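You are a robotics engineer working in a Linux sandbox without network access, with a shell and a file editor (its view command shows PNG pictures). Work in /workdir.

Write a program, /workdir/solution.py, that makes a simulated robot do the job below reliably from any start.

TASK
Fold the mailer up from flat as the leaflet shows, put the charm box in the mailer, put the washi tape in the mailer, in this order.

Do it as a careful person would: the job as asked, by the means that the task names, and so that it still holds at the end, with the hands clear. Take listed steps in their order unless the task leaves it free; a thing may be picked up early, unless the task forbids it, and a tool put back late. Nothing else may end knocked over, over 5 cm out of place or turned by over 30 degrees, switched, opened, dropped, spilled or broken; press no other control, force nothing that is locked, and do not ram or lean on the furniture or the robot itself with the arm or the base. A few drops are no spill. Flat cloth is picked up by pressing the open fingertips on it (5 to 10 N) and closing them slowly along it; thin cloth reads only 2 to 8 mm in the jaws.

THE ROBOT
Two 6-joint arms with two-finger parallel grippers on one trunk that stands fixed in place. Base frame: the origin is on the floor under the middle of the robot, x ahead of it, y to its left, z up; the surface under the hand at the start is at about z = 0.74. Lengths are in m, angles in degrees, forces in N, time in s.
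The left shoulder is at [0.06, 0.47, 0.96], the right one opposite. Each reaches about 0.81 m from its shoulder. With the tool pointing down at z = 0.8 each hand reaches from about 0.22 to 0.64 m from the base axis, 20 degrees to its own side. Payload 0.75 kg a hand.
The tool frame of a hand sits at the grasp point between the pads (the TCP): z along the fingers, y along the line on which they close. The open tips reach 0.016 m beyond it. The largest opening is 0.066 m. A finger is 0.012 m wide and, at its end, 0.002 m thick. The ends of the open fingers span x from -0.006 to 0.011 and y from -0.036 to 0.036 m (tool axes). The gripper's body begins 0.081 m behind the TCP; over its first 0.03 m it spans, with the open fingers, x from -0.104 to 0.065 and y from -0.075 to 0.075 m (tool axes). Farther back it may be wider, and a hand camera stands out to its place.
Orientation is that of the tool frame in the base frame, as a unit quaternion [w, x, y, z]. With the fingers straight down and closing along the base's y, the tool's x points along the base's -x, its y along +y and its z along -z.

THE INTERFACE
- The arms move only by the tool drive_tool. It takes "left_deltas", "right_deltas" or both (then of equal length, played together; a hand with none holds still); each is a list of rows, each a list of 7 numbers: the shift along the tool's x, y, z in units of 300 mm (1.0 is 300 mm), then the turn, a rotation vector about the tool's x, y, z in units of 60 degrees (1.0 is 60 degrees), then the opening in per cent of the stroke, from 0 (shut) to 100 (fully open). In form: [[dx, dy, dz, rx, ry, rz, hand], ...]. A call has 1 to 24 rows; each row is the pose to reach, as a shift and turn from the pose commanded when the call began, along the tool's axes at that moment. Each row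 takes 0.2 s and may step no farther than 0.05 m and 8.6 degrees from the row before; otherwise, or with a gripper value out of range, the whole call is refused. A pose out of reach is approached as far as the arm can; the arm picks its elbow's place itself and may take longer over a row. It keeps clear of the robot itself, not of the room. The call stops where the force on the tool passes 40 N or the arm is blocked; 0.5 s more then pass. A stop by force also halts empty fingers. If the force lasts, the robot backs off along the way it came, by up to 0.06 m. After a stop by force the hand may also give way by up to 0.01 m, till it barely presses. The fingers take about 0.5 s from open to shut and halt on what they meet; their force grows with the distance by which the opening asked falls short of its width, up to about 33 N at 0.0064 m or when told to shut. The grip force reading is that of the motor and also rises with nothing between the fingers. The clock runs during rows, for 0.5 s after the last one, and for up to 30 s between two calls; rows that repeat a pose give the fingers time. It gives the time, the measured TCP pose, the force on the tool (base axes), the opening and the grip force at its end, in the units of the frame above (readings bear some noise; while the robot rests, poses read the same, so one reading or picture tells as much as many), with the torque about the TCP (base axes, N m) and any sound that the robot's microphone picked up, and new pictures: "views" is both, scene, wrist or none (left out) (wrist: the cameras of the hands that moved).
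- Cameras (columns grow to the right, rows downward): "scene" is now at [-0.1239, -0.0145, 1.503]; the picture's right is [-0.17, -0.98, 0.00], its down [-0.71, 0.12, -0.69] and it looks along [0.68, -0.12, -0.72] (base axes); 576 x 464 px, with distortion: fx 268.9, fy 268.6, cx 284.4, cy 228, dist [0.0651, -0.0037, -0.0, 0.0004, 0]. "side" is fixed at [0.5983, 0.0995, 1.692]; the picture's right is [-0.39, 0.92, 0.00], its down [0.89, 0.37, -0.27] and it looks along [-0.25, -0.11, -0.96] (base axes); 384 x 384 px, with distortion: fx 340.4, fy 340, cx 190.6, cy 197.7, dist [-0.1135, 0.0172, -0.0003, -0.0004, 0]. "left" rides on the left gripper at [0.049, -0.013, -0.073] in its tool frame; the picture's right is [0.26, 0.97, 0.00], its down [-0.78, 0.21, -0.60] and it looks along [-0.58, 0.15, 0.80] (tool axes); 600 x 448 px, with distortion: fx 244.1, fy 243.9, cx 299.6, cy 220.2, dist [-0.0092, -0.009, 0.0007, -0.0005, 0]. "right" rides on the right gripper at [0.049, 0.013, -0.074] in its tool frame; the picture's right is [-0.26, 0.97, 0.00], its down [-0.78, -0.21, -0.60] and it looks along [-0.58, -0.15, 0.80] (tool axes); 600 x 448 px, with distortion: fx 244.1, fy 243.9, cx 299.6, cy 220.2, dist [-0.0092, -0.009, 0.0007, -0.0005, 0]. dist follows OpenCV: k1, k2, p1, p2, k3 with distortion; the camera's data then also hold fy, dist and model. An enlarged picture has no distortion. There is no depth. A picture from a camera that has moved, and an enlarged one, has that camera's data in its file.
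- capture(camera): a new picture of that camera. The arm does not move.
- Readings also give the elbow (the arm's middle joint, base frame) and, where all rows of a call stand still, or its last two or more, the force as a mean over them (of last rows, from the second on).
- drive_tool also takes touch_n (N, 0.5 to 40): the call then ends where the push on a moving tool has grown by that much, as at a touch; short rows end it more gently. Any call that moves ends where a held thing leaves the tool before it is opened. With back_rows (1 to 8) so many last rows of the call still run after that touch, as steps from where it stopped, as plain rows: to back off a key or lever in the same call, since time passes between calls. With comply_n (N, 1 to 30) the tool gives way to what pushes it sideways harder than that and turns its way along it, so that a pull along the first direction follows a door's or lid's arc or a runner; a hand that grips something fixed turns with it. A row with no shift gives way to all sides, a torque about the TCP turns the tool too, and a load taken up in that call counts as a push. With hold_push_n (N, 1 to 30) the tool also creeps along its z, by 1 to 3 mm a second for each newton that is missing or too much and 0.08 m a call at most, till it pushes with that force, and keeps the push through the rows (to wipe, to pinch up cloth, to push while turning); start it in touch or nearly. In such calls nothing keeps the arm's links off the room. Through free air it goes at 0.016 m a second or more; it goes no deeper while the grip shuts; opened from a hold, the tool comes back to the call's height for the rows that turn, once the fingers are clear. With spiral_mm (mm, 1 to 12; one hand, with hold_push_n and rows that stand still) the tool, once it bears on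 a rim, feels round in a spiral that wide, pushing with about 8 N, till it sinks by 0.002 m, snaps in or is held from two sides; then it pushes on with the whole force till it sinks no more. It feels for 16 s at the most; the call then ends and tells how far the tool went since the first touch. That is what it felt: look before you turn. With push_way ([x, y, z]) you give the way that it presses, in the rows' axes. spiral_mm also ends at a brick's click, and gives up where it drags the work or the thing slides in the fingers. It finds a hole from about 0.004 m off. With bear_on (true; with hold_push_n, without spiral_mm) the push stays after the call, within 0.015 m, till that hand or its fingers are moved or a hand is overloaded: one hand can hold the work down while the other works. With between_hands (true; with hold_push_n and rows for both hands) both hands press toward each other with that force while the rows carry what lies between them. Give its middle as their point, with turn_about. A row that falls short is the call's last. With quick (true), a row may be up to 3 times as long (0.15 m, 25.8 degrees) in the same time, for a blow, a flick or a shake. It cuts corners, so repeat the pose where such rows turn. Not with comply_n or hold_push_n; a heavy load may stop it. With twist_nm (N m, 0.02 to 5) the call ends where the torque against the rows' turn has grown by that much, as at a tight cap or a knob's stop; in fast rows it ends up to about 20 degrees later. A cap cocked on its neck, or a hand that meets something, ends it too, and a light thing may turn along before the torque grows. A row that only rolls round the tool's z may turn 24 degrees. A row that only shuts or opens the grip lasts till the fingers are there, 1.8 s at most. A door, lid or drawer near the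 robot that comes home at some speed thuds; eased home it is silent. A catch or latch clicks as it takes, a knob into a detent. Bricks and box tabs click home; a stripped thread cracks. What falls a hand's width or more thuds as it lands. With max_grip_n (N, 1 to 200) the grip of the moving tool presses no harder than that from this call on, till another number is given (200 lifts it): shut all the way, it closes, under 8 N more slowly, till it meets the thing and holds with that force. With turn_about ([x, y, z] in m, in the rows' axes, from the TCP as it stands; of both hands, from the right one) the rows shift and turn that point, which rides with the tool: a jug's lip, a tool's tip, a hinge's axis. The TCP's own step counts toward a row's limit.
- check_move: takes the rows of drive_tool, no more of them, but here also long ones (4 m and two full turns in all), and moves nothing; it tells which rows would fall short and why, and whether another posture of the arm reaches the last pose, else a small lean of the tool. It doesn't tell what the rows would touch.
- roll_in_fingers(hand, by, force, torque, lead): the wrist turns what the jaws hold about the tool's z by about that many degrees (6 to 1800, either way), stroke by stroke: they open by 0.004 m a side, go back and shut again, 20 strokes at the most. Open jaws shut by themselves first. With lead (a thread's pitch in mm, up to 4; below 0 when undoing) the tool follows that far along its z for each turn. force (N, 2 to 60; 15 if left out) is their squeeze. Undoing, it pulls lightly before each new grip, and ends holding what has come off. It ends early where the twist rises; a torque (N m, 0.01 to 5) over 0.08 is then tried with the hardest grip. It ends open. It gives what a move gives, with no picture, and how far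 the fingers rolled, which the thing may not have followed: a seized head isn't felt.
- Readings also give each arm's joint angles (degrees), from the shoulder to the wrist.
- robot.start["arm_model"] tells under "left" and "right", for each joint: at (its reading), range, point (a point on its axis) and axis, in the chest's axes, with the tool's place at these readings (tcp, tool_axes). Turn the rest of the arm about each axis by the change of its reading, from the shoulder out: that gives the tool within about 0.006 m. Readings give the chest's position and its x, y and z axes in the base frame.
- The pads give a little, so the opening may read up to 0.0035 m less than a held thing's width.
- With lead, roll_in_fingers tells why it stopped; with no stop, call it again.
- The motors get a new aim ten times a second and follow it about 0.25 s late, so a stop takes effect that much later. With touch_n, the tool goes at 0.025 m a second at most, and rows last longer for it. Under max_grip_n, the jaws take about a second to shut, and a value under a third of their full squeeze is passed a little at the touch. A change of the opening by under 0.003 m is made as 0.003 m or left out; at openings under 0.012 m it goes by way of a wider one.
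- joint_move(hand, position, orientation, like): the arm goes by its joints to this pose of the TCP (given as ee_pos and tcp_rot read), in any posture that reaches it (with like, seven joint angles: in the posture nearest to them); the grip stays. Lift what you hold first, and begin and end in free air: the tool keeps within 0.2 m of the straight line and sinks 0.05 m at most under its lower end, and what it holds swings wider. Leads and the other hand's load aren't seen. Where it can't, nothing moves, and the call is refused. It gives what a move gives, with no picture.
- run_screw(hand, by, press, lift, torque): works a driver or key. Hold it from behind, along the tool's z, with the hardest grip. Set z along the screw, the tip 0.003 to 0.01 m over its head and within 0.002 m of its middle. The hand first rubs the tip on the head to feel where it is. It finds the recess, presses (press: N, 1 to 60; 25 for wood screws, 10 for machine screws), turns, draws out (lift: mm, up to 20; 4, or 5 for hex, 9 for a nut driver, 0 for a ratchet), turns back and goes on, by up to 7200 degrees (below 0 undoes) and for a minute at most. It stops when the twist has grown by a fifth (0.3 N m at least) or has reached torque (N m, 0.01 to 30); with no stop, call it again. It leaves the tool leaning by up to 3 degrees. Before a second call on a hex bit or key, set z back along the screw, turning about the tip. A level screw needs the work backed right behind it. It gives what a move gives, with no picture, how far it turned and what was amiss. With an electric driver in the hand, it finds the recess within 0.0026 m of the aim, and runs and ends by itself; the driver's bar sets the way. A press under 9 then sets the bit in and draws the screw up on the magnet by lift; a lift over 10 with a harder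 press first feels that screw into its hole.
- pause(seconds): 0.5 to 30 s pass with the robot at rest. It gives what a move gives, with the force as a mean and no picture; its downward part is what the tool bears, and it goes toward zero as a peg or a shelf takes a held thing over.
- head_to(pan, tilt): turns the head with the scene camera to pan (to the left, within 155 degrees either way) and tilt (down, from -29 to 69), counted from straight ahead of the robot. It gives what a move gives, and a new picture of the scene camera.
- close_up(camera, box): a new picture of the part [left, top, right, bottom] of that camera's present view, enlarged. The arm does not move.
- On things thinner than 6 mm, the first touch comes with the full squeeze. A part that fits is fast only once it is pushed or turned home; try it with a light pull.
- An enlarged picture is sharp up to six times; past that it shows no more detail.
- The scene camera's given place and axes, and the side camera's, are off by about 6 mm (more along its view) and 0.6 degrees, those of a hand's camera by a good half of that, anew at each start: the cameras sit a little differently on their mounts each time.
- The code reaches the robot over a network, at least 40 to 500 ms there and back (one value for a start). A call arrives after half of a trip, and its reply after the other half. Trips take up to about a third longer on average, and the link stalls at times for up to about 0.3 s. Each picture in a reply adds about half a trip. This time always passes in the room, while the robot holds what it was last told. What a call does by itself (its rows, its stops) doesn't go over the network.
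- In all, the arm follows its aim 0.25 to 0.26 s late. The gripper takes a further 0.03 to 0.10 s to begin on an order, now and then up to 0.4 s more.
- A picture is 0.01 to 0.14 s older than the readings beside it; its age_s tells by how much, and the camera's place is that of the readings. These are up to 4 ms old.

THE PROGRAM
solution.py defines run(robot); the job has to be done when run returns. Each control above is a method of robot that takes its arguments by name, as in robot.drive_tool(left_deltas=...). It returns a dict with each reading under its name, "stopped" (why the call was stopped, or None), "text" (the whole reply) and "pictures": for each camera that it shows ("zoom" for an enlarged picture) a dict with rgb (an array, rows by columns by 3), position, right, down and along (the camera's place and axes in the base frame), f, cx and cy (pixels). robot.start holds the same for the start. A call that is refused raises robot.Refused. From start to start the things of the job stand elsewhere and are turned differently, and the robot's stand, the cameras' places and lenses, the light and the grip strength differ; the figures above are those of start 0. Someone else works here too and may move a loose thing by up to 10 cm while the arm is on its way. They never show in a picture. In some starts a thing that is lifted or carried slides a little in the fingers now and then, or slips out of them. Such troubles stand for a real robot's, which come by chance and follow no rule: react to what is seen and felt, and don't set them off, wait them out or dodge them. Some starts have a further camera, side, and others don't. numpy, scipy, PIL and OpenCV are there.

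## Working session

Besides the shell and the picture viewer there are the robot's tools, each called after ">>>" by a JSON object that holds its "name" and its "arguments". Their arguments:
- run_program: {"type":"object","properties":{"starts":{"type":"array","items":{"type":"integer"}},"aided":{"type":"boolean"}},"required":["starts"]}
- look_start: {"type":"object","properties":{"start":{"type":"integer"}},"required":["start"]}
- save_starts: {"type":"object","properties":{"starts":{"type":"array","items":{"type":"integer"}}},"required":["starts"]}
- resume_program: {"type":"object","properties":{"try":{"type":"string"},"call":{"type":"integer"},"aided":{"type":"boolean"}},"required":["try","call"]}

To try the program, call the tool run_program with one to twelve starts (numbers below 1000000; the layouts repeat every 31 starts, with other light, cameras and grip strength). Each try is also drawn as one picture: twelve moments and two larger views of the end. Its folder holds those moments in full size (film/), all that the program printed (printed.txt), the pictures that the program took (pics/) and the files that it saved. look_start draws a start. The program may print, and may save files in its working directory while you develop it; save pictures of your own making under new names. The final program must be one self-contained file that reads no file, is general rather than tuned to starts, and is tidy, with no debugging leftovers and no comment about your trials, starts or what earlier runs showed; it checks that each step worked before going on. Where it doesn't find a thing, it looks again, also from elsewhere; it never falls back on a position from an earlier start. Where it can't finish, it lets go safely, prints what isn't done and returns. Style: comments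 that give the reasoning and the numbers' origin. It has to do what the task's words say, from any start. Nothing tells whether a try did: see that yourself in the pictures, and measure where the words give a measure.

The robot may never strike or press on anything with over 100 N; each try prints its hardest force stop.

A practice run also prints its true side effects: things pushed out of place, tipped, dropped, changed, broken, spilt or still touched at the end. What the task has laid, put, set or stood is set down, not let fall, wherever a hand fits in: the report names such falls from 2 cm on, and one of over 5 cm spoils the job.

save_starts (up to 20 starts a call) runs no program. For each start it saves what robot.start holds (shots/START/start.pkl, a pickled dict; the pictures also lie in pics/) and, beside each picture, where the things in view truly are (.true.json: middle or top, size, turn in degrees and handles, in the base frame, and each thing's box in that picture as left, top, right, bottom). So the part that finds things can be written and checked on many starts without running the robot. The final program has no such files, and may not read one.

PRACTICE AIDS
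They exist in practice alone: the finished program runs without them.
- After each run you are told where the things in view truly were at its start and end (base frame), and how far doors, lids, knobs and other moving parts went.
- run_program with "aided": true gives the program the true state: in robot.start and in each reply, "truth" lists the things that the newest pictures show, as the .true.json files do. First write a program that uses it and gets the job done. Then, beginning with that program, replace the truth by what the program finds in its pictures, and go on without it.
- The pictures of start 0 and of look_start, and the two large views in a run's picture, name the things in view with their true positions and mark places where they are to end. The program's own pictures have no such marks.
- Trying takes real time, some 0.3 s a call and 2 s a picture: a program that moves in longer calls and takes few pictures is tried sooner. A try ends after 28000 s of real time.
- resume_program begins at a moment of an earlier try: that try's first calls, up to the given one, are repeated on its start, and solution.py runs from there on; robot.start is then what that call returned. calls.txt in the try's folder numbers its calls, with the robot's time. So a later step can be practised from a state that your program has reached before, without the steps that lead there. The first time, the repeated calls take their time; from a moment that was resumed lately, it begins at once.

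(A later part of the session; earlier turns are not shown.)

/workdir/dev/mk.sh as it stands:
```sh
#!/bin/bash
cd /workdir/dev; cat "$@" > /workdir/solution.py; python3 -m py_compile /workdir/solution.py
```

```bash
cd /workdir/src; cat f_fold.py
```

```text
# ---------------------------------------------------------------- folding

HOLD = 14           # presses the floor down firmly enough against any of the folds
CURLED = 45         # a side wall curled by more than this has been rolled before
LIFTED = 12         # under a wall that is raised by this much a finger fits
PINCHED = 0.0008    # shut jaws read 1.9 mm on the card, and 0 where they have missed it


def rest_after(peak):
    """A crease gives elastically for some 14 degrees and keeps about 0.62 of the rest."""
    return 0.62 * (peak - 14)


def side_wall_point(outer, curl, along):
    """y and z of a point in the middle of the inner panel's card, so far from its crease."""
    rim = min(0.85 * curl, 97) if outer >= 90 else curl / 2     # the first crease gives first
    return [SIDE_CREASE, CARD / 2] + OUTER * polar(outer) + RIM * polar(outer + rim) + along * polar(outer + curl)


def on_inner_panel(end, outer, curl, along, lean, gap=0.0, push=0.0):
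    """The inner finger on the outside of a side wall's inner panel."""
    normal = polar(outer + curl - 90)
    y, z = side_wall_point(outer, curl, along) + CARD / 2 * normal
    return Aim((0, end * y, z), jaws_along(end, lean), gap, -end, (0, -end * push * normal[0], -push * normal[1]))


def astride(end, gap, z=0.014, press=0.0):
    """A finger on either side of a rolled side wall."""
    return Aim((0, end * (SIDE_CREASE - RIM / 2), z), jaws_along(end, 0), gap, push=(0, 0, -press), squeeze=gap < 0.012)


def raised(aim, by):
    return replace(aim, tip=aim.tip + by * Z)


def above(aim):
    """The aim, lifted clear of standing walls."""
    return replace(raised(aim, max(HOVER - aim.tip[2], 0) + 0.01), swing=True)


class Folder:
    """The single folds, in the mailer's frame. One hand works while the other holds the mailer down.

    Each takes the number of attempts made at it before, and returns the outcomes to look for.
    """

    def __init__(self, rig, eyes):
        self.rig, self.eyes = rig, eyes
        self.hand = self.spot = self.holder_axes = None
        self.clicks = Counter()     # heard at each end since its side wall was last rolled

    def held(self, z=CARD, press=HOLD, pull=(0, 0)):
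        """An aim for the holder; pull meets the worker's push, so that the mailer stays put."""
        return Aim((*self.spot, z), self.holder_axes, push=(*pull, -press))

    def work(self, path, holder=None, **options):
        """Move the worker, and the holder if it has a path. Returns the worker's arm."""
        paths = {self.hand: path, -self.hand: holder} if holder else {self.hand: path}
        heard = self.rig.clicks
        try:
            self.rig.move(self.eyes.mailer.place, paths, **options)
        finally:
            self.clicks[self.hand] += self.rig.clicks - heard
        return self.rig.arms[self.hand]

    def hover(self, hand, first, holder):
        """Bring the worker and the holder over their first aims, and make sure of the mailer."""
        self.hand = hand
        self.work([above(first)], [above(holder)], step=0.04)
        self.eyes.confirm()

    def begin(self, hand, first, spot, lean):
        """Put the holder on that spot of the floor, and the worker at its first aim."""
        self.spot, self.holder_axes = (spot[0], -hand * spot[1]), jaws_along(-hand, lean, 5)
        self.hover(hand, first, self.held(press=0))
        self.work([raised(first, 0.04), raised(first, 0.008), first],
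                  [self.held(0.04, 0), self.held(0.011, 0), self.held(press=0), self.held()], step=0.02)

    def end(self):
        """Lift the holder off."""
        path = [self.held(press=0), self.held(HOVER + 0.02, 0)]
        self.rig.move(self.eyes.mailer.place, {-self.hand: path}, step=0.03)

    def drag(self, goal, attempt):
        """Slide the mailer to that place with both shut hands, on side walls that still lie or else on the floor."""
        start, folds = self.eyes.mailer.place, self.eyes.mailer.folds
        spots = {hand: (0.15, 20) if folds["side", hand] < 30 else (0.07, 10) for hand in (LEFT, RIGHT)}

        def both(z, press=0, swing=False):
            return {hand: [Aim((0, y * hand, z), jaws_across(hand, lean, 10), push=(0, 0, -press), swing=swing)]
                    for hand, (y, lean) in spots.items()}

        self.rig.move(start, both(HOVER, swing=True), step=0.04)
        self.eyes.confirm()
        self.rig.move(start, both(0.02), step=0.03)
        touch = CARD + 0.0025       # a leaning finger touches with its corner
        self.rig.move(start, both(touch), step=0.008)
        self.rig.move(start, both(touch, 6 + attempt))
        # The soft arms trail by about 8 mm under the table's friction.
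        beyond = start.towards(goal, 1 + 0.008 / max(start.distance(goal), 0.016))
        self.rig.move(beyond, both(touch, 6 + attempt), step=0.01)
        self.rig.move(goal, {hand: path + both(HOVER)[hand] for hand, path in both(0.012).items()}, step=0.03)
        self.eyes.mailer = Mailer(goal, folds)
        return []

    def lift_ear(self, side, attempt):
        """A lying long wall gives no hold, so its left ear is raised as a handle.

        The outer finger's pad pushes on the ear's cut edge and takes it along by friction. The pad
        meets the edge almost squarely, leaning just enough to keep the other finger off the card.
        """
        top = 44

        def aim(angle, out=0.0, up=0.0, push=0.0, down=0.0):
            y, z = [EAR_CREASE + out, up] + EAR_LENGTH * polar(angle)
            return Aim((0.093 * side, y, z), jaws_along(LEFT, 9), 0.056, LEFT, (0, -push, -down))

        def push_through(path, **options):
            return self.work(path, [self.held(pull=(0, -each.push[1] / 2)) for each in path], **options)

        self.begin(LEFT, aim(0, 0.008), (0.093 * side, 0.05), 35)
        # The tip bears on the table, or it would ride up over the thin edge.
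        push = 4.5
        arm = push_through([aim(0, 0.008, down=4), aim(0, down=4), aim(0, push=push, down=4)], step=0.005)
        # The joints' friction takes an unknown part of the push; the gripper's motor feels the rest.
        while arm.grip_force < 4 and push < 9:
            push += min(2, 0.9 * (4.5 - arm.grip_force))
            push_through([aim(0, push=push, down=4)])
        # Slowly at first, while the pad overlaps the edge least. As the ear rises, less push is needed.
        push_through([aim(angle, push=push * max(0.55, 1 - 0.8 * polar(angle)[1]))
                      for angle in (0, 2, 4, 6, 9, 12, 15, 18, 21, 24, 28, 32, 36, 40, top)], step=0.012, wait=1)
        self.work([aim(33, 0.009), aim(26, 0.02), aim(26, 0.025, 0.04), aim(0, 0.01, HOVER + 0.02)], [self.held()])
        self.end()
        return [{("ear", side, LEFT): rest_after(top)}]

    def crank_wall(self, side, attempt):
        """Pinch the raised ear at 45 degrees, where it is stiff, and lever the long wall up by it."""
        axes = jaws_along(LEFT, 45, -10 if side == BACK else 20)    # the pitch keeps the wrist in its range
        ear, top = self.eyes.mailer.folds["ear", side, LEFT], 58

        def under(y):   # half way between the table, on which the tip would jam, and the ear's edge
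            return Aim((0.1 * side, y, EAR_LENGTH / 2 * polar(max(ear, 16))[1]), axes, 0.034, LEFT)

        def gripping(angle, gap=CARD, along=0.028, lift=0.0):
            return Aim(on_ear((0.1, EAR_CREASE + along, CARD / 2), angle, 45) * [side, 1, 1],
                       turn(-side * angle * DEG * Y) @ axes, gap, 0,
                       (-side * lift * polar(angle)[1], 0, lift * polar(angle)[0]), squeeze=gap == CARD)

        self.begin(LEFT, under(0.182), (-0.015 * side, 0.05), 35)
        self.work([under(0.146)], step=0.012)
        angle = 0
        if self.work([gripping(0)], step=0.008, wait=2).opening > PINCHED:
            angle = rest_after(top) + 3
            path = [gripping(a, lift=min(a / 3.5, 4)) for a in (7, 14, 25, 35, 45, top)]
            self.work(path + [gripping(angle)], step=0.01)
        self.work([gripping(angle, 0.04), gripping(angle, 0.04), gripping(angle, 0.04, 0.14)], step=0.02)
        self.end()
        return [{("wall", side): rest_after(top), ("ear", side, LEFT): 22}]

    def flatten_ear(self, side, attempt):
        """Press the ear back, or it would be folded under when its wall is pushed over."""
        wall = self.eyes.mailer.folds["wall", side]

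        def on(ear, up=0.0, press=0.0):
            tip = on_ear((0.088, EAR_CREASE + 0.05, CARD), wall, ear) * [side, 1, 1] + Z * up
            return Aim(tip, jaws_along(LEFT, 10, 5), push=(0, 0, -press))

        self.begin(LEFT, on(self.eyes.mailer.folds["ear", side, LEFT], 0.006), (-0.015 * side, 0.05), 35)
        self.work([on(10), on(-3 - 2 * attempt, press=1.5), on(10), on(10, 0.09)], step=0.015)
        self.end()
        return [{("wall", side): wall - 7, ("ear", side, LEFT): 8}]

    def fold_wall(self, side, attempt):
        """Push the long wall over as far as it goes, about 160 degrees: it springs back upright."""
        rest = self.eyes.mailer.folds["wall", side]

        def at(x, z, pitch=0.0, push=0.0, angle=0.0):
            """The outer finger, measured from the crease, pushing square to a wall at that angle."""
            return Aim((side * (WALL_CREASE + x), 0.04, CARD / 2 + z), jaws_across(LEFT, 25, -side * pitch),
                       0.045, side, (-side * push * polar(angle)[1], 0, push * polar(angle)[0]))

        def on_edge(angle, below, push):    # the pad, pitched under the wall, slides on its edge
            x, z = WALL_HEIGHT * polar(angle)
            return at(x - below * np.tan(8 * DEG) + 0.001, max(z - below, 0.008), 12, push, angle)

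        def on_face(angle, push, radius=0.05):
            return at(*(radius * polar(angle) + CARD / 2 * polar(angle - 90)), 0, push, angle + 10 * (angle > 90))

        def push_through(path, **options):
            self.work(path, [self.held(pull=(-aim.push[0] / 2, 0)) for aim in path], **options)

        if rest < 65:
            path = [at(WALL_HEIGHT + 0.012, 0.008, 12), on_edge(rest, 0.019, 0)]
            path += [on_edge(*step) for step in ((40, 0.019, 1.5), (55, 0.018, 3), (70, 0.015, 3.3)) if step[0] > rest]
        else:
            path = [on_face(rest - 18, 0)]
        self.begin(LEFT, path[0], (-0.015 * side, 0.05), 35)
        path += [on_face(88, 3.5), on_face(102, 4), on_face(112, 5.5)]
        # The ears bind on the side walls and give way in jerks, so the last part is pushed twice. There the
        # worker itself presses the mailer down, and the holder eases off so as not to be stopped by the jerks.
        last = [on_face(135, 6, 0.054), on_face(145, 9, 0.054), on_face(152, 13, 0.054),
                on_face(157, 17 + min(attempt, 2), 0.054)]
        for lead in (path, [on_face(122, 2), on_face(110, 1)]):
            push_through(lead + [on_face(122, 5)], step=0.012)
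            try:
                self.work(last, [self.held(press=7)], step=0.005, wait=2)
                self.work([on_face(147, 4, 0.054)])
            except Blocked as stop:
                # A stop takes the holder off. It goes back first, or the wall's spring would shove the mailer away.
                print(f"fold_wall: {stop}")
                self.rig.move(self.eyes.mailer.place, {RIGHT: [self.held(press=0), self.held()]}, step=0.008)
        self.work([on_face(130, 2.5), on_face(105, 1), on_face(85, 0), on_face(70, 0), on_face(78, 0, 0.115)],
                  [self.held()], step=0.02)
        self.end()
        # The ears are bent outwards on the way, as they meet the side walls.
        return [{("wall", side): wall, ("ear", side, LEFT): ear, ("ear", side, RIGHT): ear}
                for wall, ear in ((88, -38), (75, -5))]

    def tuck_ear(self, side, end, attempt):
        """Swing the ear in and pinch it flat against its wall: it springs back square to it."""
        rest = self.eyes.mailer.folds["ear", side, end]
        outer, inner = side * end, -side * end      # the fingers outside and inside the long wall

        def at(x, y, gap, finger, z=0.014, push=(0, 0)):
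            return Aim((side * x, end * y, z), jaws_across(end, 30), gap, finger, (side * push[0], end * push[1], 0))

        def on(ear, gap, finger, radius, push=1.5):
            # The finger is 11 mm wide, so its near corner touches the ear.
            cos, sin = polar(ear)
            return at(WALL_CREASE - radius * sin + CARD / 2 * cos,
                      EAR_CREASE + radius * cos + CARD / 2 * sin + 0.0048 * np.clip(ear / 15, -1, 1),
                      gap, finger, push=(-push * cos, -push * sin))

        # The outer finger brings the ear in over the floor; the inner one then folds it on against the wall.
        behind = at(0.028, 0.155, STROKE, inner)
        if rest < 55:
            self.begin(end, at(0.122, 0.128, STROKE, outer), (0, 0.06), 10)
            self.work([on(-50, STROKE, outer, 0.038, 0), on(-30, STROKE, outer, 0.038), on(0, 0.055, outer, 0.038)]
                      + [on(ear, 0.045, outer, 0.038) for ear in (25, 50, 75, 95, 115)], step=0.015)
            self.work([on(90, 0.045, outer, 0.038, 0), on(55, 0.045, outer, 0.038, 0),
                       at(0.04, 0.155, STROKE, outer, 0.085), at(0.028, 0.155, STROKE, inner, 0.085), behind])
        else:
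            self.begin(end, behind, (0, 0.06), 10)
        path = [on(ear, gap, inner, 0.042) for ear, gap in ((95, STROKE), (120, 0.055), (140, 0.04), (155, 0.028))]
        self.work([on(70, STROKE, inner, 0.042, 0)] + path, step=0.015)
        self.work([replace(at(WALL_CREASE - CARD, 0.07, 0.008, 0), squeeze=True)], step=0.015, wait=2)
        path = [on(ear, gap, inner, 0.042, 0) for ear, gap in ((140, 0.04), (115, STROKE), (85, STROKE))]
        self.work([at(WALL_CREASE - CARD, 0.07, 0.03, 0), *path, at(0.025, 0.125, STROKE, inner, HOVER)], step=0.02)
        self.end()
        return [{("ear", side, end): 93}]

    def lift_side_wall(self, end, attempt):
        """Tilt the mailer by its front wall till a finger gets under the side wall, and bend that up."""
        x, z = [WALL_CREASE, CARD / 2] + 0.036 * polar(self.eyes.mailer.folds["wall", FRONT])
        far_end = -end * SIDE_CREASE * Y

        def gripping(gap=CARD, tilt=0.0, press=0.0):
            tilted = turn(end * tilt * DEG * X)
            return Aim(far_end + tilted @ ((-x, -end * 0.02, z) - far_end), tilted @ jaws_across(-end, 20), gap,
                       push=(0, 0, -press), squeeze=gap == CARD)

        outside, under = (Aim((0, end * y, 0.008), jaws_along(end, 35)) for y in (0.256, 0.222))
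        self.hover(end, outside, gripping(0.04))
        self.work([raised(outside, 0.03), outside], [raised(gripping(0.04), 0.035), gripping(0.04)], step=0.02)
        self.work([outside], [gripping()], wait=2)
        if self.rig.arms[-end].opening > PINCHED:
            # Six degrees raise the side wall's edge by 36 mm; the rest makes up for the arm's sag.
            self.work([outside, under], [raised(gripping(tilt=6), 0.008 + 0.002 * attempt)], step=0.008)
            self.work([on_inner_panel(end, outer, 20, 0.035, 35, push=1.2) for outer in (20, 35, 50)],
                      [gripping(press=4), gripping(press=8)], step=0.012)
        self.work([raised(outside, 0.045), raised(outside, 0.045), above(outside)],
                  [gripping(press=4), gripping(), gripping(0.04), gripping(0.04), above(gripping(0.04))], step=0.02)
        return [{("side", end): rest_after(50), ("curl", end): 6}]

    def roll_side_wall(self, end, attempt):
        """Stand the side wall up, roll it over the ears, and lock it."""
        rest, curled = self.eyes.mailer.folds["side", end], max(20, self.eyes.mailer.folds["curl", end])
        on = partial(on_inner_panel, end)

        def behind(outer, lean=45, gap=0.0):
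            """The outer finger on the outside of the outer panel."""
            y, z = [SIDE_CREASE, CARD / 2] + 0.052 * polar(outer) + 0.003 * polar(outer - 90)
            return Aim((0, end * y, z), jaws_along(end, lean), gap, end)

        under = [Aim((0, end * y, 0.012), jaws_along(end, 35)) for y in (0.252, 0.215)]
        if curled < CURLED:
            # The jaws open as the wall curls, so that the outer finger passes about 1 cm outside it.
            path = [on(outer, curled, 0.035, 35, 0, 1.2) for outer in (20, 35, 50, 65, 80, 90) if outer > rest - 8]
            path += [on(90, 50, 0.038, 30, 0.054, 3), on(90, 75, 0.042, 25, 0.064, 3),
                     on(90, 100, 0.046, 18, 0.064, 1)]
        else:
            # A push on the inner panel would only curl it more. So the wall is stood up by its outer
            # panel, and then the inner finger opens over its top.
            path = [*map(behind, (14, 28, 48, 70)), behind(70, 50, 0.058), behind(80, 35, 0.058),
                    on(90, 100, 0.046, 18, 0.058)]
        path += [on(90, 120, 0.05, 10, 0.056), on(90, 140, 0.05, 8, 0.046), on(90, 148, 0.052, 4, 0.04),
                 on(90, 155, 0.054, 0, 0.032)]
        self.clicks[end] = 0
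        self.begin(end, under[0], (0, 0.045), 14)
        self.work(under + path, step=0.014)
        return self.clinch(end)

    def clinch(self, end):
        """Pinch the rolled wall shut, and slide the pinch down: that draws the tabs into their slots."""
        arm = self.rig.arms[end]
        # The tabs scrape over the floor and may jam; each new pinch takes them farther.
        for _ in range(4):
            self.work([astride(end, 0.01)], step=0.01, wait=4, max_grip_n=200)
            for press in (10, 15, 20, 25):
                # The two walls and the ears between them read 8.5 mm.
                if 0.006 < arm.opening < 0.0115 and self.clicks[end] < 2:
                    self.work([astride(end, 0.01, press=press)], wait=2, max_grip_n=14)
            self.work([astride(end, 0.01)])
            if self.clicks[end] >= 2 or arm.opening < 0.006:
                break
            self.work([astride(end, max(arm.opening + 0.004, 0.014))], wait=2)
        # Wide open, the jaws cannot take a wall along that springs back.
        self.work([astride(end, STROKE), astride(end, STROKE, HOVER + 0.02)], step=0.03, max_grip_n=200)
        self.end()
        return [{("side", end): 90, ("curl", end): 180}, {("side", end): 47, ("curl", end): 100}]

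    def lock_side_wall(self, end, attempt):
        """For a wall that stays rolled, though its tabs have not clicked."""
        self.begin(end, astride(end, STROKE), (0, 0.045), 14)
        return self.clinch(end)
```

```bash
cd /workdir/src; cat g_pack.py h_job.py; cat z_dev.py; cat dev.sh mk.sh
```

```text
# ---------------------------------------------------------------- carrying

GRIP = 12               # ample for things of some grams, and gentle on card
GRIP_HEIGHT = 0.006     # of the fingertips over what the thing stands on
OVER_WALLS = 0.088      # a lift that clears the walls by 2 cm, should the thing slide in the fingers


def gripping_axes(yaw, tilt):
    """The jaws close along the y of that yaw. A tilt about this line keeps the pads flat on the thing."""
    return turn(yaw * DEG * Z) @ turn(tilt * DEG * Y) @ DOWN


def beyond_walls(mailer, points):
    """How far points lie outside the walls of the folded mailer; below zero inside."""
    return (np.abs(mailer.place.from_base(points)[..., :2]) - [WALL_CREASE, SIDE_CREASE - RIM / 2]).max(-1)


class Carrier:
    """Picks a thing up and sets it down."""

    def __init__(self, rig, eyes):
        self.rig, self.eyes = rig, eyes

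    def elbow_room(self, room, place, yaw):
        """A cost for how near the open fingers, and less so the gripper's body, come to other things."""
        frame = Place(place.x, place.y, yaw)
        fingers = frame.to_base([(0, y, 0) for y in (-0.06, -0.045, -0.035, 0.035, 0.045, 0.06)])
        clearance = room.around(fingers)
        if self.eyes.mailer.folds["wall", BACK] > 45:
            clearance = np.minimum(clearance, np.abs(beyond_walls(self.eyes.mailer, fingers)))
        body = room.around(frame.to_base([(0.104, 0, 0), (-0.09, 0, 0), (0, 0.08, 0), (0, -0.08, 0)]))
        return 3000 * max(0, 0.025 - clearance.min()) + 3 * np.sum(body < 0.01)

    def choose_grip(self, arm, thing, goal, room, keep_yaw):
        """The yaw of the jaws at the thing and at the goal, and their tilt."""
        def strain(place, yaw, tilt):
            leeway = min(arm.leeway(place.to_base(Z * z), gripping_axes(yaw, tilt)) for z in (GRIP_HEIGHT, HOVER))
            return 4 * max(0, 6 - leeway) + 0.03 * abs((yaw + 45 * arm.hand + 180) % 360 - 180)

        spacing = 180 if thing.on_edge else 30 if thing.kind.is_round else 90
        options = []
        for yaw in thing.place.yaw + np.arange(0, 360, spacing):
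            cramped = self.elbow_room(room, thing.place, yaw)
            for goal_yaw in (yaw,) if keep_yaw else (goal.yaw, goal.yaw + 180):
                cost = cramped + keep_yaw * self.elbow_room(room, goal, yaw)
                options += [(cost + strain(thing.place, yaw, tilt) + strain(goal, goal_yaw, tilt) + 0.5 * abs(tilt),
                             yaw, goal_yaw, tilt) for tilt in range(-30, 31, 5)]
        return min(options)[1:]

    def carry(self, thing, goal, room, lift, level=0.0):
        """Take the thing, lifted by so much, to the goal, and set it down on that level.

        Into the mailer the jaws close along the goal's y; on the table the thing is not turned.
        """
        hand = LEFT if thing.place.y + goal.y > 0 else RIGHT
        arm = self.rig.arms[hand]
        yaw, goal_yaw, tilt = self.choose_grip(arm, thing, goal, room, keep_yaw=not level)

        def go(place, yaw, heights, gap, squeeze=False, swing=False, **options):
            axes = gripping_axes(yaw, tilt)
            path = [Aim((place.x, place.y, z), axes, gap, squeeze=squeeze, swing=swing) for z in heights]
            self.rig.move(BASE, {hand: path}, **options)

        def sight(place, yaw, z):
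            aim = Aim((place.x, place.y, z), gripping_axes(yaw, tilt), min(STROKE, width + 0.03))
            return find_thing(self.eyes.from_hands(BASE, {hand: [aim]})[0], thing.kind, place)

        # The hand's own camera has the last word, as the thing may have been moved meanwhile.
        width = thing.grip_width
        go(thing.place, yaw, (HOVER + 0.03,), STROKE, swing=True, step=0.04)
        seen = sight(thing.place, yaw, HOVER - 0.015)
        if not seen or seen.on_edge != thing.on_edge or seen.place.distance(thing.place, 0) > 0.025:
            raise Moved(f"the {thing.kind.name} is not under the hand")
        if thing.on_edge or not thing.kind.is_round:
            yaw += (seen.place.yaw - yaw + 45) % 90 - 45
        at = seen.place
        # From just over the thing the fingers may hide it; then it is looked for from higher up again.
        seen = sight(at, yaw, thing.height + 0.015) or sight(at, yaw, HOVER - 0.015)
        if not seen or seen.place.distance(at, 0) > 0.008:
            raise Moved(f"the {thing.kind.name} is not between the fingers")
        low = GRIP_HEIGHT + CARD * (level and beyond_walls(self.eyes.mailer, at.to_base(Z)) < 0)
        go(at, yaw, (low,), min(STROKE, width + 0.03), step=0.012)
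        go(at, yaw, (low,), width, squeeze=True, wait=5, max_grip_n=GRIP)
        if abs(arm.opening - width) > 0.007:
            raise Moved(f"the fingers have missed the {thing.kind.name}")
        try:
            go(at, yaw, (low + 0.01, low + lift), width, squeeze=True, carrying=True, step=0.02)
            go(goal, goal_yaw, (low + lift,), width, squeeze=True, swing=bool(level), carrying=True)
            if level:
                self.eyes.confirm(0.01)
            go(goal, goal_yaw, (level + GRIP_HEIGHT + 0.01, level + GRIP_HEIGHT - 0.001), width, squeeze=True,
               carrying=True, step=0.012, wait=2)
            if abs(arm.opening - width) > 0.007:
                raise Moved(f"the {thing.kind.name} has slipped out")
        except (Blocked, Moved):
            if arm.opening > width - 0.007:     # still held: back to where it stood, rather than let it fall
                here = Place(*arm.fingertip()[:2])
                present_yaw = goal_yaw if here.distance(goal, 0) < here.distance(at, 0) else yaw
                go(here, present_yaw, (low + lift,), width, squeeze=True)
                go(at, yaw, (low + lift,), width, squeeze=True, swing=True)
                go(at, yaw, (low,), width, squeeze=True, step=0.012, wait=2)
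            raise
        go(goal, goal_yaw, (level + GRIP_HEIGHT,), width + 0.011, wait=3, max_grip_n=200)
        go(goal, goal_yaw, (thing.height + 0.01, HOVER + 0.02), width + 0.011, step=0.02)


# ---------------------------------------------------------------- the job

# The arms reach round the back wall only with the mailer near them, and round everything else
# only with it a little farther off. Found by tracing the joints through the folds.
STATIONS = {BACK: Place(0.397, 0.012, 6), FRONT: Place(0.457, 0, -6)}
# x and y ranges, in the mailer's frame, of the blank and of where a hand comes as low as the things.
BLANK_AREA = [((-0.13, 0.13), (-0.168, 0.168)), ((-0.068, 0.068), (-0.243, 0.243))]
HAND_AREA = {BACK: [((0.06, 0.16), (0.1, 0.31))],
             FRONT: [((-0.18, -0.07), (0.1, 0.31)), ((-0.02, 0.02), (-0.3, 0.3))]}
# Where the things go in the mailer; the jaws close along these y, which keeps the fingers off
# the walls and off the first thing.
SPOTS = {CHARM_BOX: Place(0, 0.028, 0), WASHI_TAPE: Place(0, -0.045, 90)}
ATTEMPTS = 7


def points_in(areas, place):
    return place.to_base([(x, y, 0) for xs, ys in areas for x in np.linspace(*xs, 14) for y in np.linspace(*ys, 40)])


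class Job:
    def __init__(self, robot):
        self.rig = Rig(robot)
        self.eyes = Eyes(self.rig)
        self.folder = Folder(self.rig, self.eyes)
        self.carrier = Carrier(self.rig, self.eyes)
        self.stations = STATIONS
        self.attempts = Counter()

    def count(self, name, *which):
        """The number of earlier attempts at this; gives up after too many."""
        self.attempts[(name, *which)] += 1
        if self.attempts[(name, *which)] > ATTEMPTS:
            raise GiveUp(f"{ATTEMPTS} attempts to {name.replace('_', ' ')} have failed")
        return self.attempts[(name, *which)] - 1

    def withdraw(self):
        """Let go and draw back along the fingers. The lower hand goes last, as it may hold the mailer down."""
        for arm in sorted(self.rig.arms.values(), key=lambda arm: -arm.fingertip()[2]):
            tip, tool = BASE.from_base(arm.fingertip()), arm.forward(arm.reading + arm.offset)[1]
            back = tip - 0.04 * tool[:, 2]
            gap = min(STROKE, arm.opening + 0.012) if arm.opening > 0.001 else 0.0
            path = [Aim(point, tool, gap) for point in (tip, tip, tip, back, back + Z * max(0, HOVER + 0.03 - back[2]))]
            with suppress(Blocked):
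                self.rig.move(BASE, {arm.hand: path}, step=0.02, max_grip_n=200)

    def choose_stations(self):
        """Shift the work sideways where that keeps it clear of a thing that must stay."""
        things = [self.eyes.find(kind) for kind in SPOTS]
        room = Room(self.eyes.overview(), things)

        def clearance(stations):    # beside the mailer; in front it may overhang the table's edge
            points = np.vstack([points_in(BLANK_AREA + HAND_AREA[side], place) for side, place in stations.items()])
            return min(room.around(points[points[:, 0] > 0.38]).min(), 0.012)

        self.stations = max(({side: place.changed("y", by) for side, place in STATIONS.items()}
                             for by in (0, 0.01, -0.01, 0.02, -0.02)), key=clearance)

    def make_room(self):
        """Set the things to pack aside where the blank will sweep or a hand come near them."""
        stops = [self.eyes.mailer.place, self.stations[BACK], self.stations[FRONT]]
        sweep = [a.towards(b, part) for a, b in zip(stops, stops[1:]) for part in np.linspace(0, 1, 5)]
        points = [points_in(BLANK_AREA, place) for place in sweep]
        points += [points_in(HAND_AREA[side], place) for side, place in self.stations.items()]
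        area = cKDTree(np.vstack(points)[:, :2])
        for kind in SPOTS:
            reach = kind.width * (0.5 if kind.is_round else 0.71) + 0.012
            while area.query((thing := self.eyes.find(kind)).place.point)[0] < reach:
                self.count("set aside the " + kind.name)
                room = Room(self.eyes.overview(), [thing])
                spots = np.c_[room.x.ravel(), room.y.ravel()]
                in_reach = spots[:, 0] < 0.58
                spots = spots[in_reach & (area.query(spots)[0] > reach + 0.012) & (room.around(spots) > 0.07)]
                if not len(spots):
                    print(f"There is no room to set the {kind.name} aside.")
                    break
                spot = spots[np.argmin(np.linalg.norm(spots - thing.place.point, axis=1))]
                free = room.around(np.linspace(thing.place.point, spot, 20)).min() > 0.04
                self.attempt(self.carrier.carry, thing, Place(*spot), room, 0.012 if free else 0.05)

    def attempt(self, action, *arguments):
        """The action's result, or else the trouble that has ended it."""
        try:
            return action(*arguments)
        except (Blocked, Moved) as trouble:
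            print(f"{action.__name__}: {trouble}")
            self.withdraw()
            return trouble

    def next_for_wall(self, side):
        """The next fold for a long wall, with its arguments; None once the wall stands."""
        folds, folder = self.eyes.mailer.folds, self.folder
        wall, ear = folds["wall", side], folds["ear", side, LEFT]
        # A wall that leans out holds its ears up in the way of the side walls; some degrees do no harm.
        if wall > 88 - 1.5 * self.attempts["fold_wall", side]:
            return None
        if wall < LIFTED:
            return folder.lift_ear if ear < 14 else folder.crank_wall, side
        return folder.flatten_ear if ear > 13 and wall < 65 else folder.fold_wall, side

    def next_for_ends(self):
        """The next fold for the ears and side walls; None once both ends are locked."""
        folds, folder = self.eyes.mailer.folds, self.folder
        for end in (LEFT, RIGHT):
            for side in (BACK, FRONT):
                if folds["ear", side, end] < 75 and folds["side", end] < 30:
                    return folder.tuck_ear, side, end
        for end in (LEFT, RIGHT):
            if folds["side", end] < LIFTED and folds["curl", end] < CURLED:
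                return folder.lift_side_wall, end
            if folds["side", end] < 72:     # unless it is caught inside, a rolled wall springs back to 50 degrees
                return folder.roll_side_wall, end
            if folder.clicks[end] < 2 and self.attempts["lock_side_wall", end] < 3:
                return folder.lock_side_wall, end
        return None

    def fold_until_done(self, choose, station):
        """Make the fold that the pictures call for, and look again, till there is none."""
        self.make_room()
        self.eyes.look()
        while step := choose():
            fold, *arguments = step
            mailer, drags = self.eyes.mailer, ("drag", *arguments, fold.__name__)
            sides = [mailer.folds["side", end] for end in (LEFT, RIGHT)]
            # A drag presses a lifted side wall flat again, and with both up two hands don't fit on the mailer.
            slack = 0.018 + 0.006 * self.attempts[drags] + 0.02 * any(LIFTED <= side < 30 for side in sides)
            if mailer.place.distance(station) > slack and min(sides) < 30:
                outcomes = self.attempt(self.folder.drag, station, self.count(*drags))
            else:
                outcomes = self.attempt(fold, *arguments, self.count(fold.__name__, *arguments))
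            if isinstance(outcomes, Blocked):       # anything may have happened, or a thing lies in the way
                self.eyes.look([mailer.folds])
                self.make_room()
            self.eyes.look([] if isinstance(outcomes, Exception) else outcomes)

    def fold(self):
        self.eyes.calibrate()
        self.choose_stations()
        for side in (BACK, FRONT):
            self.fold_until_done(partial(self.next_for_wall, side), self.stations[side])
        self.fold_until_done(self.next_for_ends, self.stations[FRONT])
        for end in (LEFT, RIGHT):
            if self.folder.clicks[end] < 2:
                print(f"The {HAND_NAME[end]} side wall stays rolled, but not both its tabs were heard to click.")

    def pack(self, kind):
        """Carry the thing into the mailer, till a picture shows it there."""
        set_down = False
        while True:
            thing = self.eyes.find(kind)
            mailer = self.eyes.locate()
            inside = -beyond_walls(mailer, thing.place.to_base(Z))
            # A thing that has fallen in is set down properly, unless it lies too near a wall for the fingers.
            if inside > 0.008 and (set_down or inside < 0.045):
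                return
            self.count("pack the " + kind.name)
            goal = Place(*mailer.place.to_base((*SPOTS[kind].point, 0))[:2], mailer.place.yaw + SPOTS[kind].yaw)
            room = Room(self.eyes.overview(), [thing])
            set_down = not self.attempt(self.carrier.carry, thing, goal, room, OVER_WALLS, CARD)


def run(robot):
    job = Job(robot)
    steps = [("fold the mailer", job.fold)] + [(f"put the {kind.name} in", partial(job.pack, kind)) for kind in SPOTS]
    for number, (_, step) in enumerate(steps):
        try:
            step()
        except (GiveUp, Blocked, robot.Refused) as trouble:
            print(f"Stopped: {trouble}. Not done: {', '.join(name for name, _ in steps[number:])}.")
            with suppress(Blocked, robot.Refused):
                job.withdraw()
                job.eyes.raise_hands()
            return
    print("The mailer is folded, and the charm box and the washi tape are in it.")


# ================================================================ development only
import pickle, base64, time, traceback
RESUME = None
STOP_AFTER = None
_run = run
_log = open('log.txt', 'w')
def say(*a):
    print(*a, file=_log, flush=True)
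def mm(v): return '(' + ' '.join(f'{1000 * x:.0f}' for x in v) + ')'
def pstr(p): return f'({1000 * p.x:.1f} {1000 * p.y:.1f} {p.yaw:.1f})'
class Tap:
    def __init__(s, robot):
        s.r = robot; s.start = robot.start; s.Refused = robot.Refused; s.n = 0; s.truth = robot.start.get('truth'); s.job = None
        s.t = 0; s.calls = []
    def __getattr__(s, name):
        def f(**k):
            s.n += 1
            try: r = getattr(s.r, name)(**k)
            except s.Refused as e:
                say(f'  #{s.n} {name} REFUSED {e}'); raise
            s.truth = r.get('truth', s.truth); s.t = r.get('t', s.t)
            if s.job and name == 'drive_tool': r = dict(r); r['aimq'] = {h: (a.q.copy(), a.offset.copy()) for h, a in s.job.rig.arms.items()}
            s.calls.append((s.n, name, k, {a: b for a, b in r.items() if a not in ('pictures', 'text')}))
            if name == 'drive_tool' and s.job:
                line = f'  #{s.n} t={s.t:.0f} {len(k.get("left_deltas") or k.get("right_deltas"))}r'
                place = s.job.eyes.mailer.place if s.job.eyes.mailer else BASE
                for arm in s.job.rig.arms.values():
                    if arm.name + '_deltas' in k:
                        arm.read(r); tcp, tool = arm.forward(arm.q)
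                        err = (arm.fingertip() - (tcp + TIP * tool[:, 2])) @ place.axes
                        line += f' {arm.name[0].upper()}{mm(place.from_base(arm.fingertip()))} e{mm(err)} g{1000 * arm.opening:.1f}/{arm.grip_force:.1f} F{length(r[arm.name + "_force"]):.0f}'
                if s.truth and s.job.eyes.mailer:
                    try:
                        tp = true_place(s.truth); line += ' ' + re.sub(' +', ' ', fstr(true_folds(s.truth))) + ' rim ' + '/'.join(f"{t['now']:.0f}" for t in sorted(s.truth, key=lambda t: -t.get('centre', [0, 0])[1]) if t['name'].endswith('top')) + f' @{1000 * tp.x:.0f},{1000 * tp.y:.0f},{tp.yaw:.0f}'
                    except Exception: pass
                odd = [l for l in r['text'].split('\n') if not re.match(r'(t:|left|right|chest|head pan|truth|stops so far|stopped in)', l)]
                say(line, (r['stopped'] or '')[:75], *odd)
            return r
        return f
def picture_of(view): return view.meta
_view_init = View.__init__
_wb = white_balance
def white_balance(views):
    g = _wb(views); say(' WB', np.round(g, 2))
    for v in views: v.meta['gains'] = g
    return g
def _init(self, picture, gains, error, arm=None):
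    _view_init(self, picture, gains, error, arm)
    self.meta = dict(gains=gains, n=TAP.n, hand=arm and arm.hand, reading=arm and arm.reading, offset=arm and arm.offset.copy(), error=np.array(error))
View.__init__ = _init
def plain(m): return (astuple(m.place), dict(m.folds))
def state(job):
    return dict(n=TAP.n, arms={h: {k: getattr(a, k) for k in ('offset', 'mount', 'q', 'lag', 'push', 'command', 'gap', 'asked_gap')} for h, a in job.rig.arms.items()},
                scene_error=job.eyes.scene_error, gains=dict(job.eyes.gains), mailer=plain(job.eyes.mailer), stations={k: astuple(p) for k, p in job.stations.items()},
                attempts=dict(job.attempts), clicks=dict(job.folder.clicks))
STATES, FITS = {}, []
_fit = fit_mailer
def fit_mailer(views, guesses, creases=None):
    t0 = time.process_time(); m, wrong = _fit(views, guesses, creases)
    FITS.append(dict(views=[v.meta for v in views], guesses=[plain(g) for g in guesses], creases=creases and list(creases), result=plain(m), wrong=wrong, truth=TAP.truth))
    line = f' {"LOOK" if len(views) > 1 else "conf"} #{TAP.n} {pstr(m.place)} wrong {wrong:.3f} cpu {time.process_time() - t0:.1f}'
    try:
        p = true_place(TAP.truth); line += f' err({1000 * (m.place.x - p.x):.1f} {1000 * (m.place.y - p.y):.1f} {m.place.yaw - p.yaw:.1f})'
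        if len(views) > 1: line += f'\n     est  {fstr(m.folds)}\n     true {fstr(true_folds(TAP.truth))}'
    except Exception:
        if len(views) > 1: line += f'\n     est  {fstr(m.folds)}'
    say(line); return m, wrong
_find = find_thing
def find_thing(view, kind, near=None):
    th = _find(view, kind, near); line = f' find #{TAP.n} {kind.name} ' + (f'{pstr(th.place)} edge={th.on_edge}' if th else 'None')
    FITS.append(dict(views=[view.meta], kind=kind.name, near=near and astuple(near), truth=TAP.truth))
    for t in TAP.truth or []:
        if t['name'] == kind.name: line += f' true {mm(t["centre"])} yaw {t["yaw"]} tilt {t["tilt"]}'
    say(line); return th
_cal = calibrate
def calibrate(*a):
    e, p, sh = _cal(*a); line = f' CAL {pstr(p)} shares min {min(sh):.2f} p10 {np.percentile(sh, 10):.2f}'
    if TAP.truth: line += ' true ' + pstr(true_place(TAP.truth))
    say(line); return e, p, sh
class Enough(Exception): pass
def traced(cls, name):
    f = getattr(cls, name)
    def g(self, *a, **k):
        if TAP.job.eyes.mailer: STATES[TAP.n] = state(TAP.job)
        say(f'{name} {[x for x in a if isinstance(x, (int, Place, Kind, Thing))]} after #{TAP.n} t={TAP.t}')
        if STOP_AFTER and STOP_AFTER(name, a): raise Enough
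        try: return f(self, *a, **k)
        except Exception as e:
            say(f' !! {name}: {type(e).__name__} {e}'); raise
    g.__name__ = name; setattr(cls, name, g)
for _n in ('drag', 'lift_ear', 'crank_wall', 'flatten_ear', 'fold_wall', 'tuck_ear', 'lift_side_wall', 'roll_side_wall', 'lock_side_wall'): traced(Folder, _n)
traced(Carrier, 'carry'); traced(Job, 'withdraw'); traced(Job, 'make_room'); traced(Job, 'pack')
_job_init = Job.__init__
def _jinit(self, robot):
    _job_init(self, robot); TAP.job = self
    if RESUME:
        S = pickle.loads(base64.b64decode(RESUME)); TAP.n += S['n']
        for h, d in S['arms'].items(): self.rig.arms[h].__dict__.update(d)
        self.eyes.gains.update(S.get('gains', {})); self.eyes.scene_error = S['scene_error']; self.eyes.scene.locate(S['scene_error'])
        self.eyes.mailer = Mailer(Place(*S['mailer'][0]), S['mailer'][1]); self.stations = {k: Place(*p) for k, p in S['stations'].items()}
        self.attempts.update({k: min(v, 1) - 1 if k[0] != 'fold_wall' else v for k, v in S['attempts'].items()}); self.folder.clicks.update(S['clicks'])
        self.eyes.calibrate = lambda: None
        self.choose_stations = lambda: None
Job.__init__ = _jinit
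def run(robot):
    global TAP
    TAP = Tap(robot)
    try: experiment(Job(TAP)) if 'experiment' in globals() else _run(TAP)
    except Enough: pass
    except Exception:
        say(traceback.format_exc()); print(traceback.format_exc()[-600:])
    finally:
        say(f'END #{TAP.n} t={TAP.t}')
        pickle.dump(dict(states=STATES, fits=FITS, calls=TAP.calls), open('dev.pkl', 'wb'))
#!/bin/bash
# usage: dev.sh [RUN CALL] ; extra python in $EXTRA
cd /workdir/src; cat a_core.py b_see.py c_model.py d_things.py e_eyes.py f_fold.py g_pack.py h_job.py truth.py z_dev.py > /workdir/solution.py
if [ -n "$1" ]; then python3 - >> /workdir/solution.py <<P
import pickle,base64,glob
S=pickle.load(open(glob.glob('/workdir/runs/$1*')[0]+'/dev.pkl','rb'))['states']
print('RESUME=%r'%base64.b64encode(pickle.dumps(S[$2])))
P
fi
echo "$EXTRA" >> /workdir/solution.py
python3 -m py_compile /workdir/solution.py
#!/bin/bash
cd /workdir/src; cat "$@" > /workdir/solution.py; python3 -m py_compile /workdir/solution.py
```

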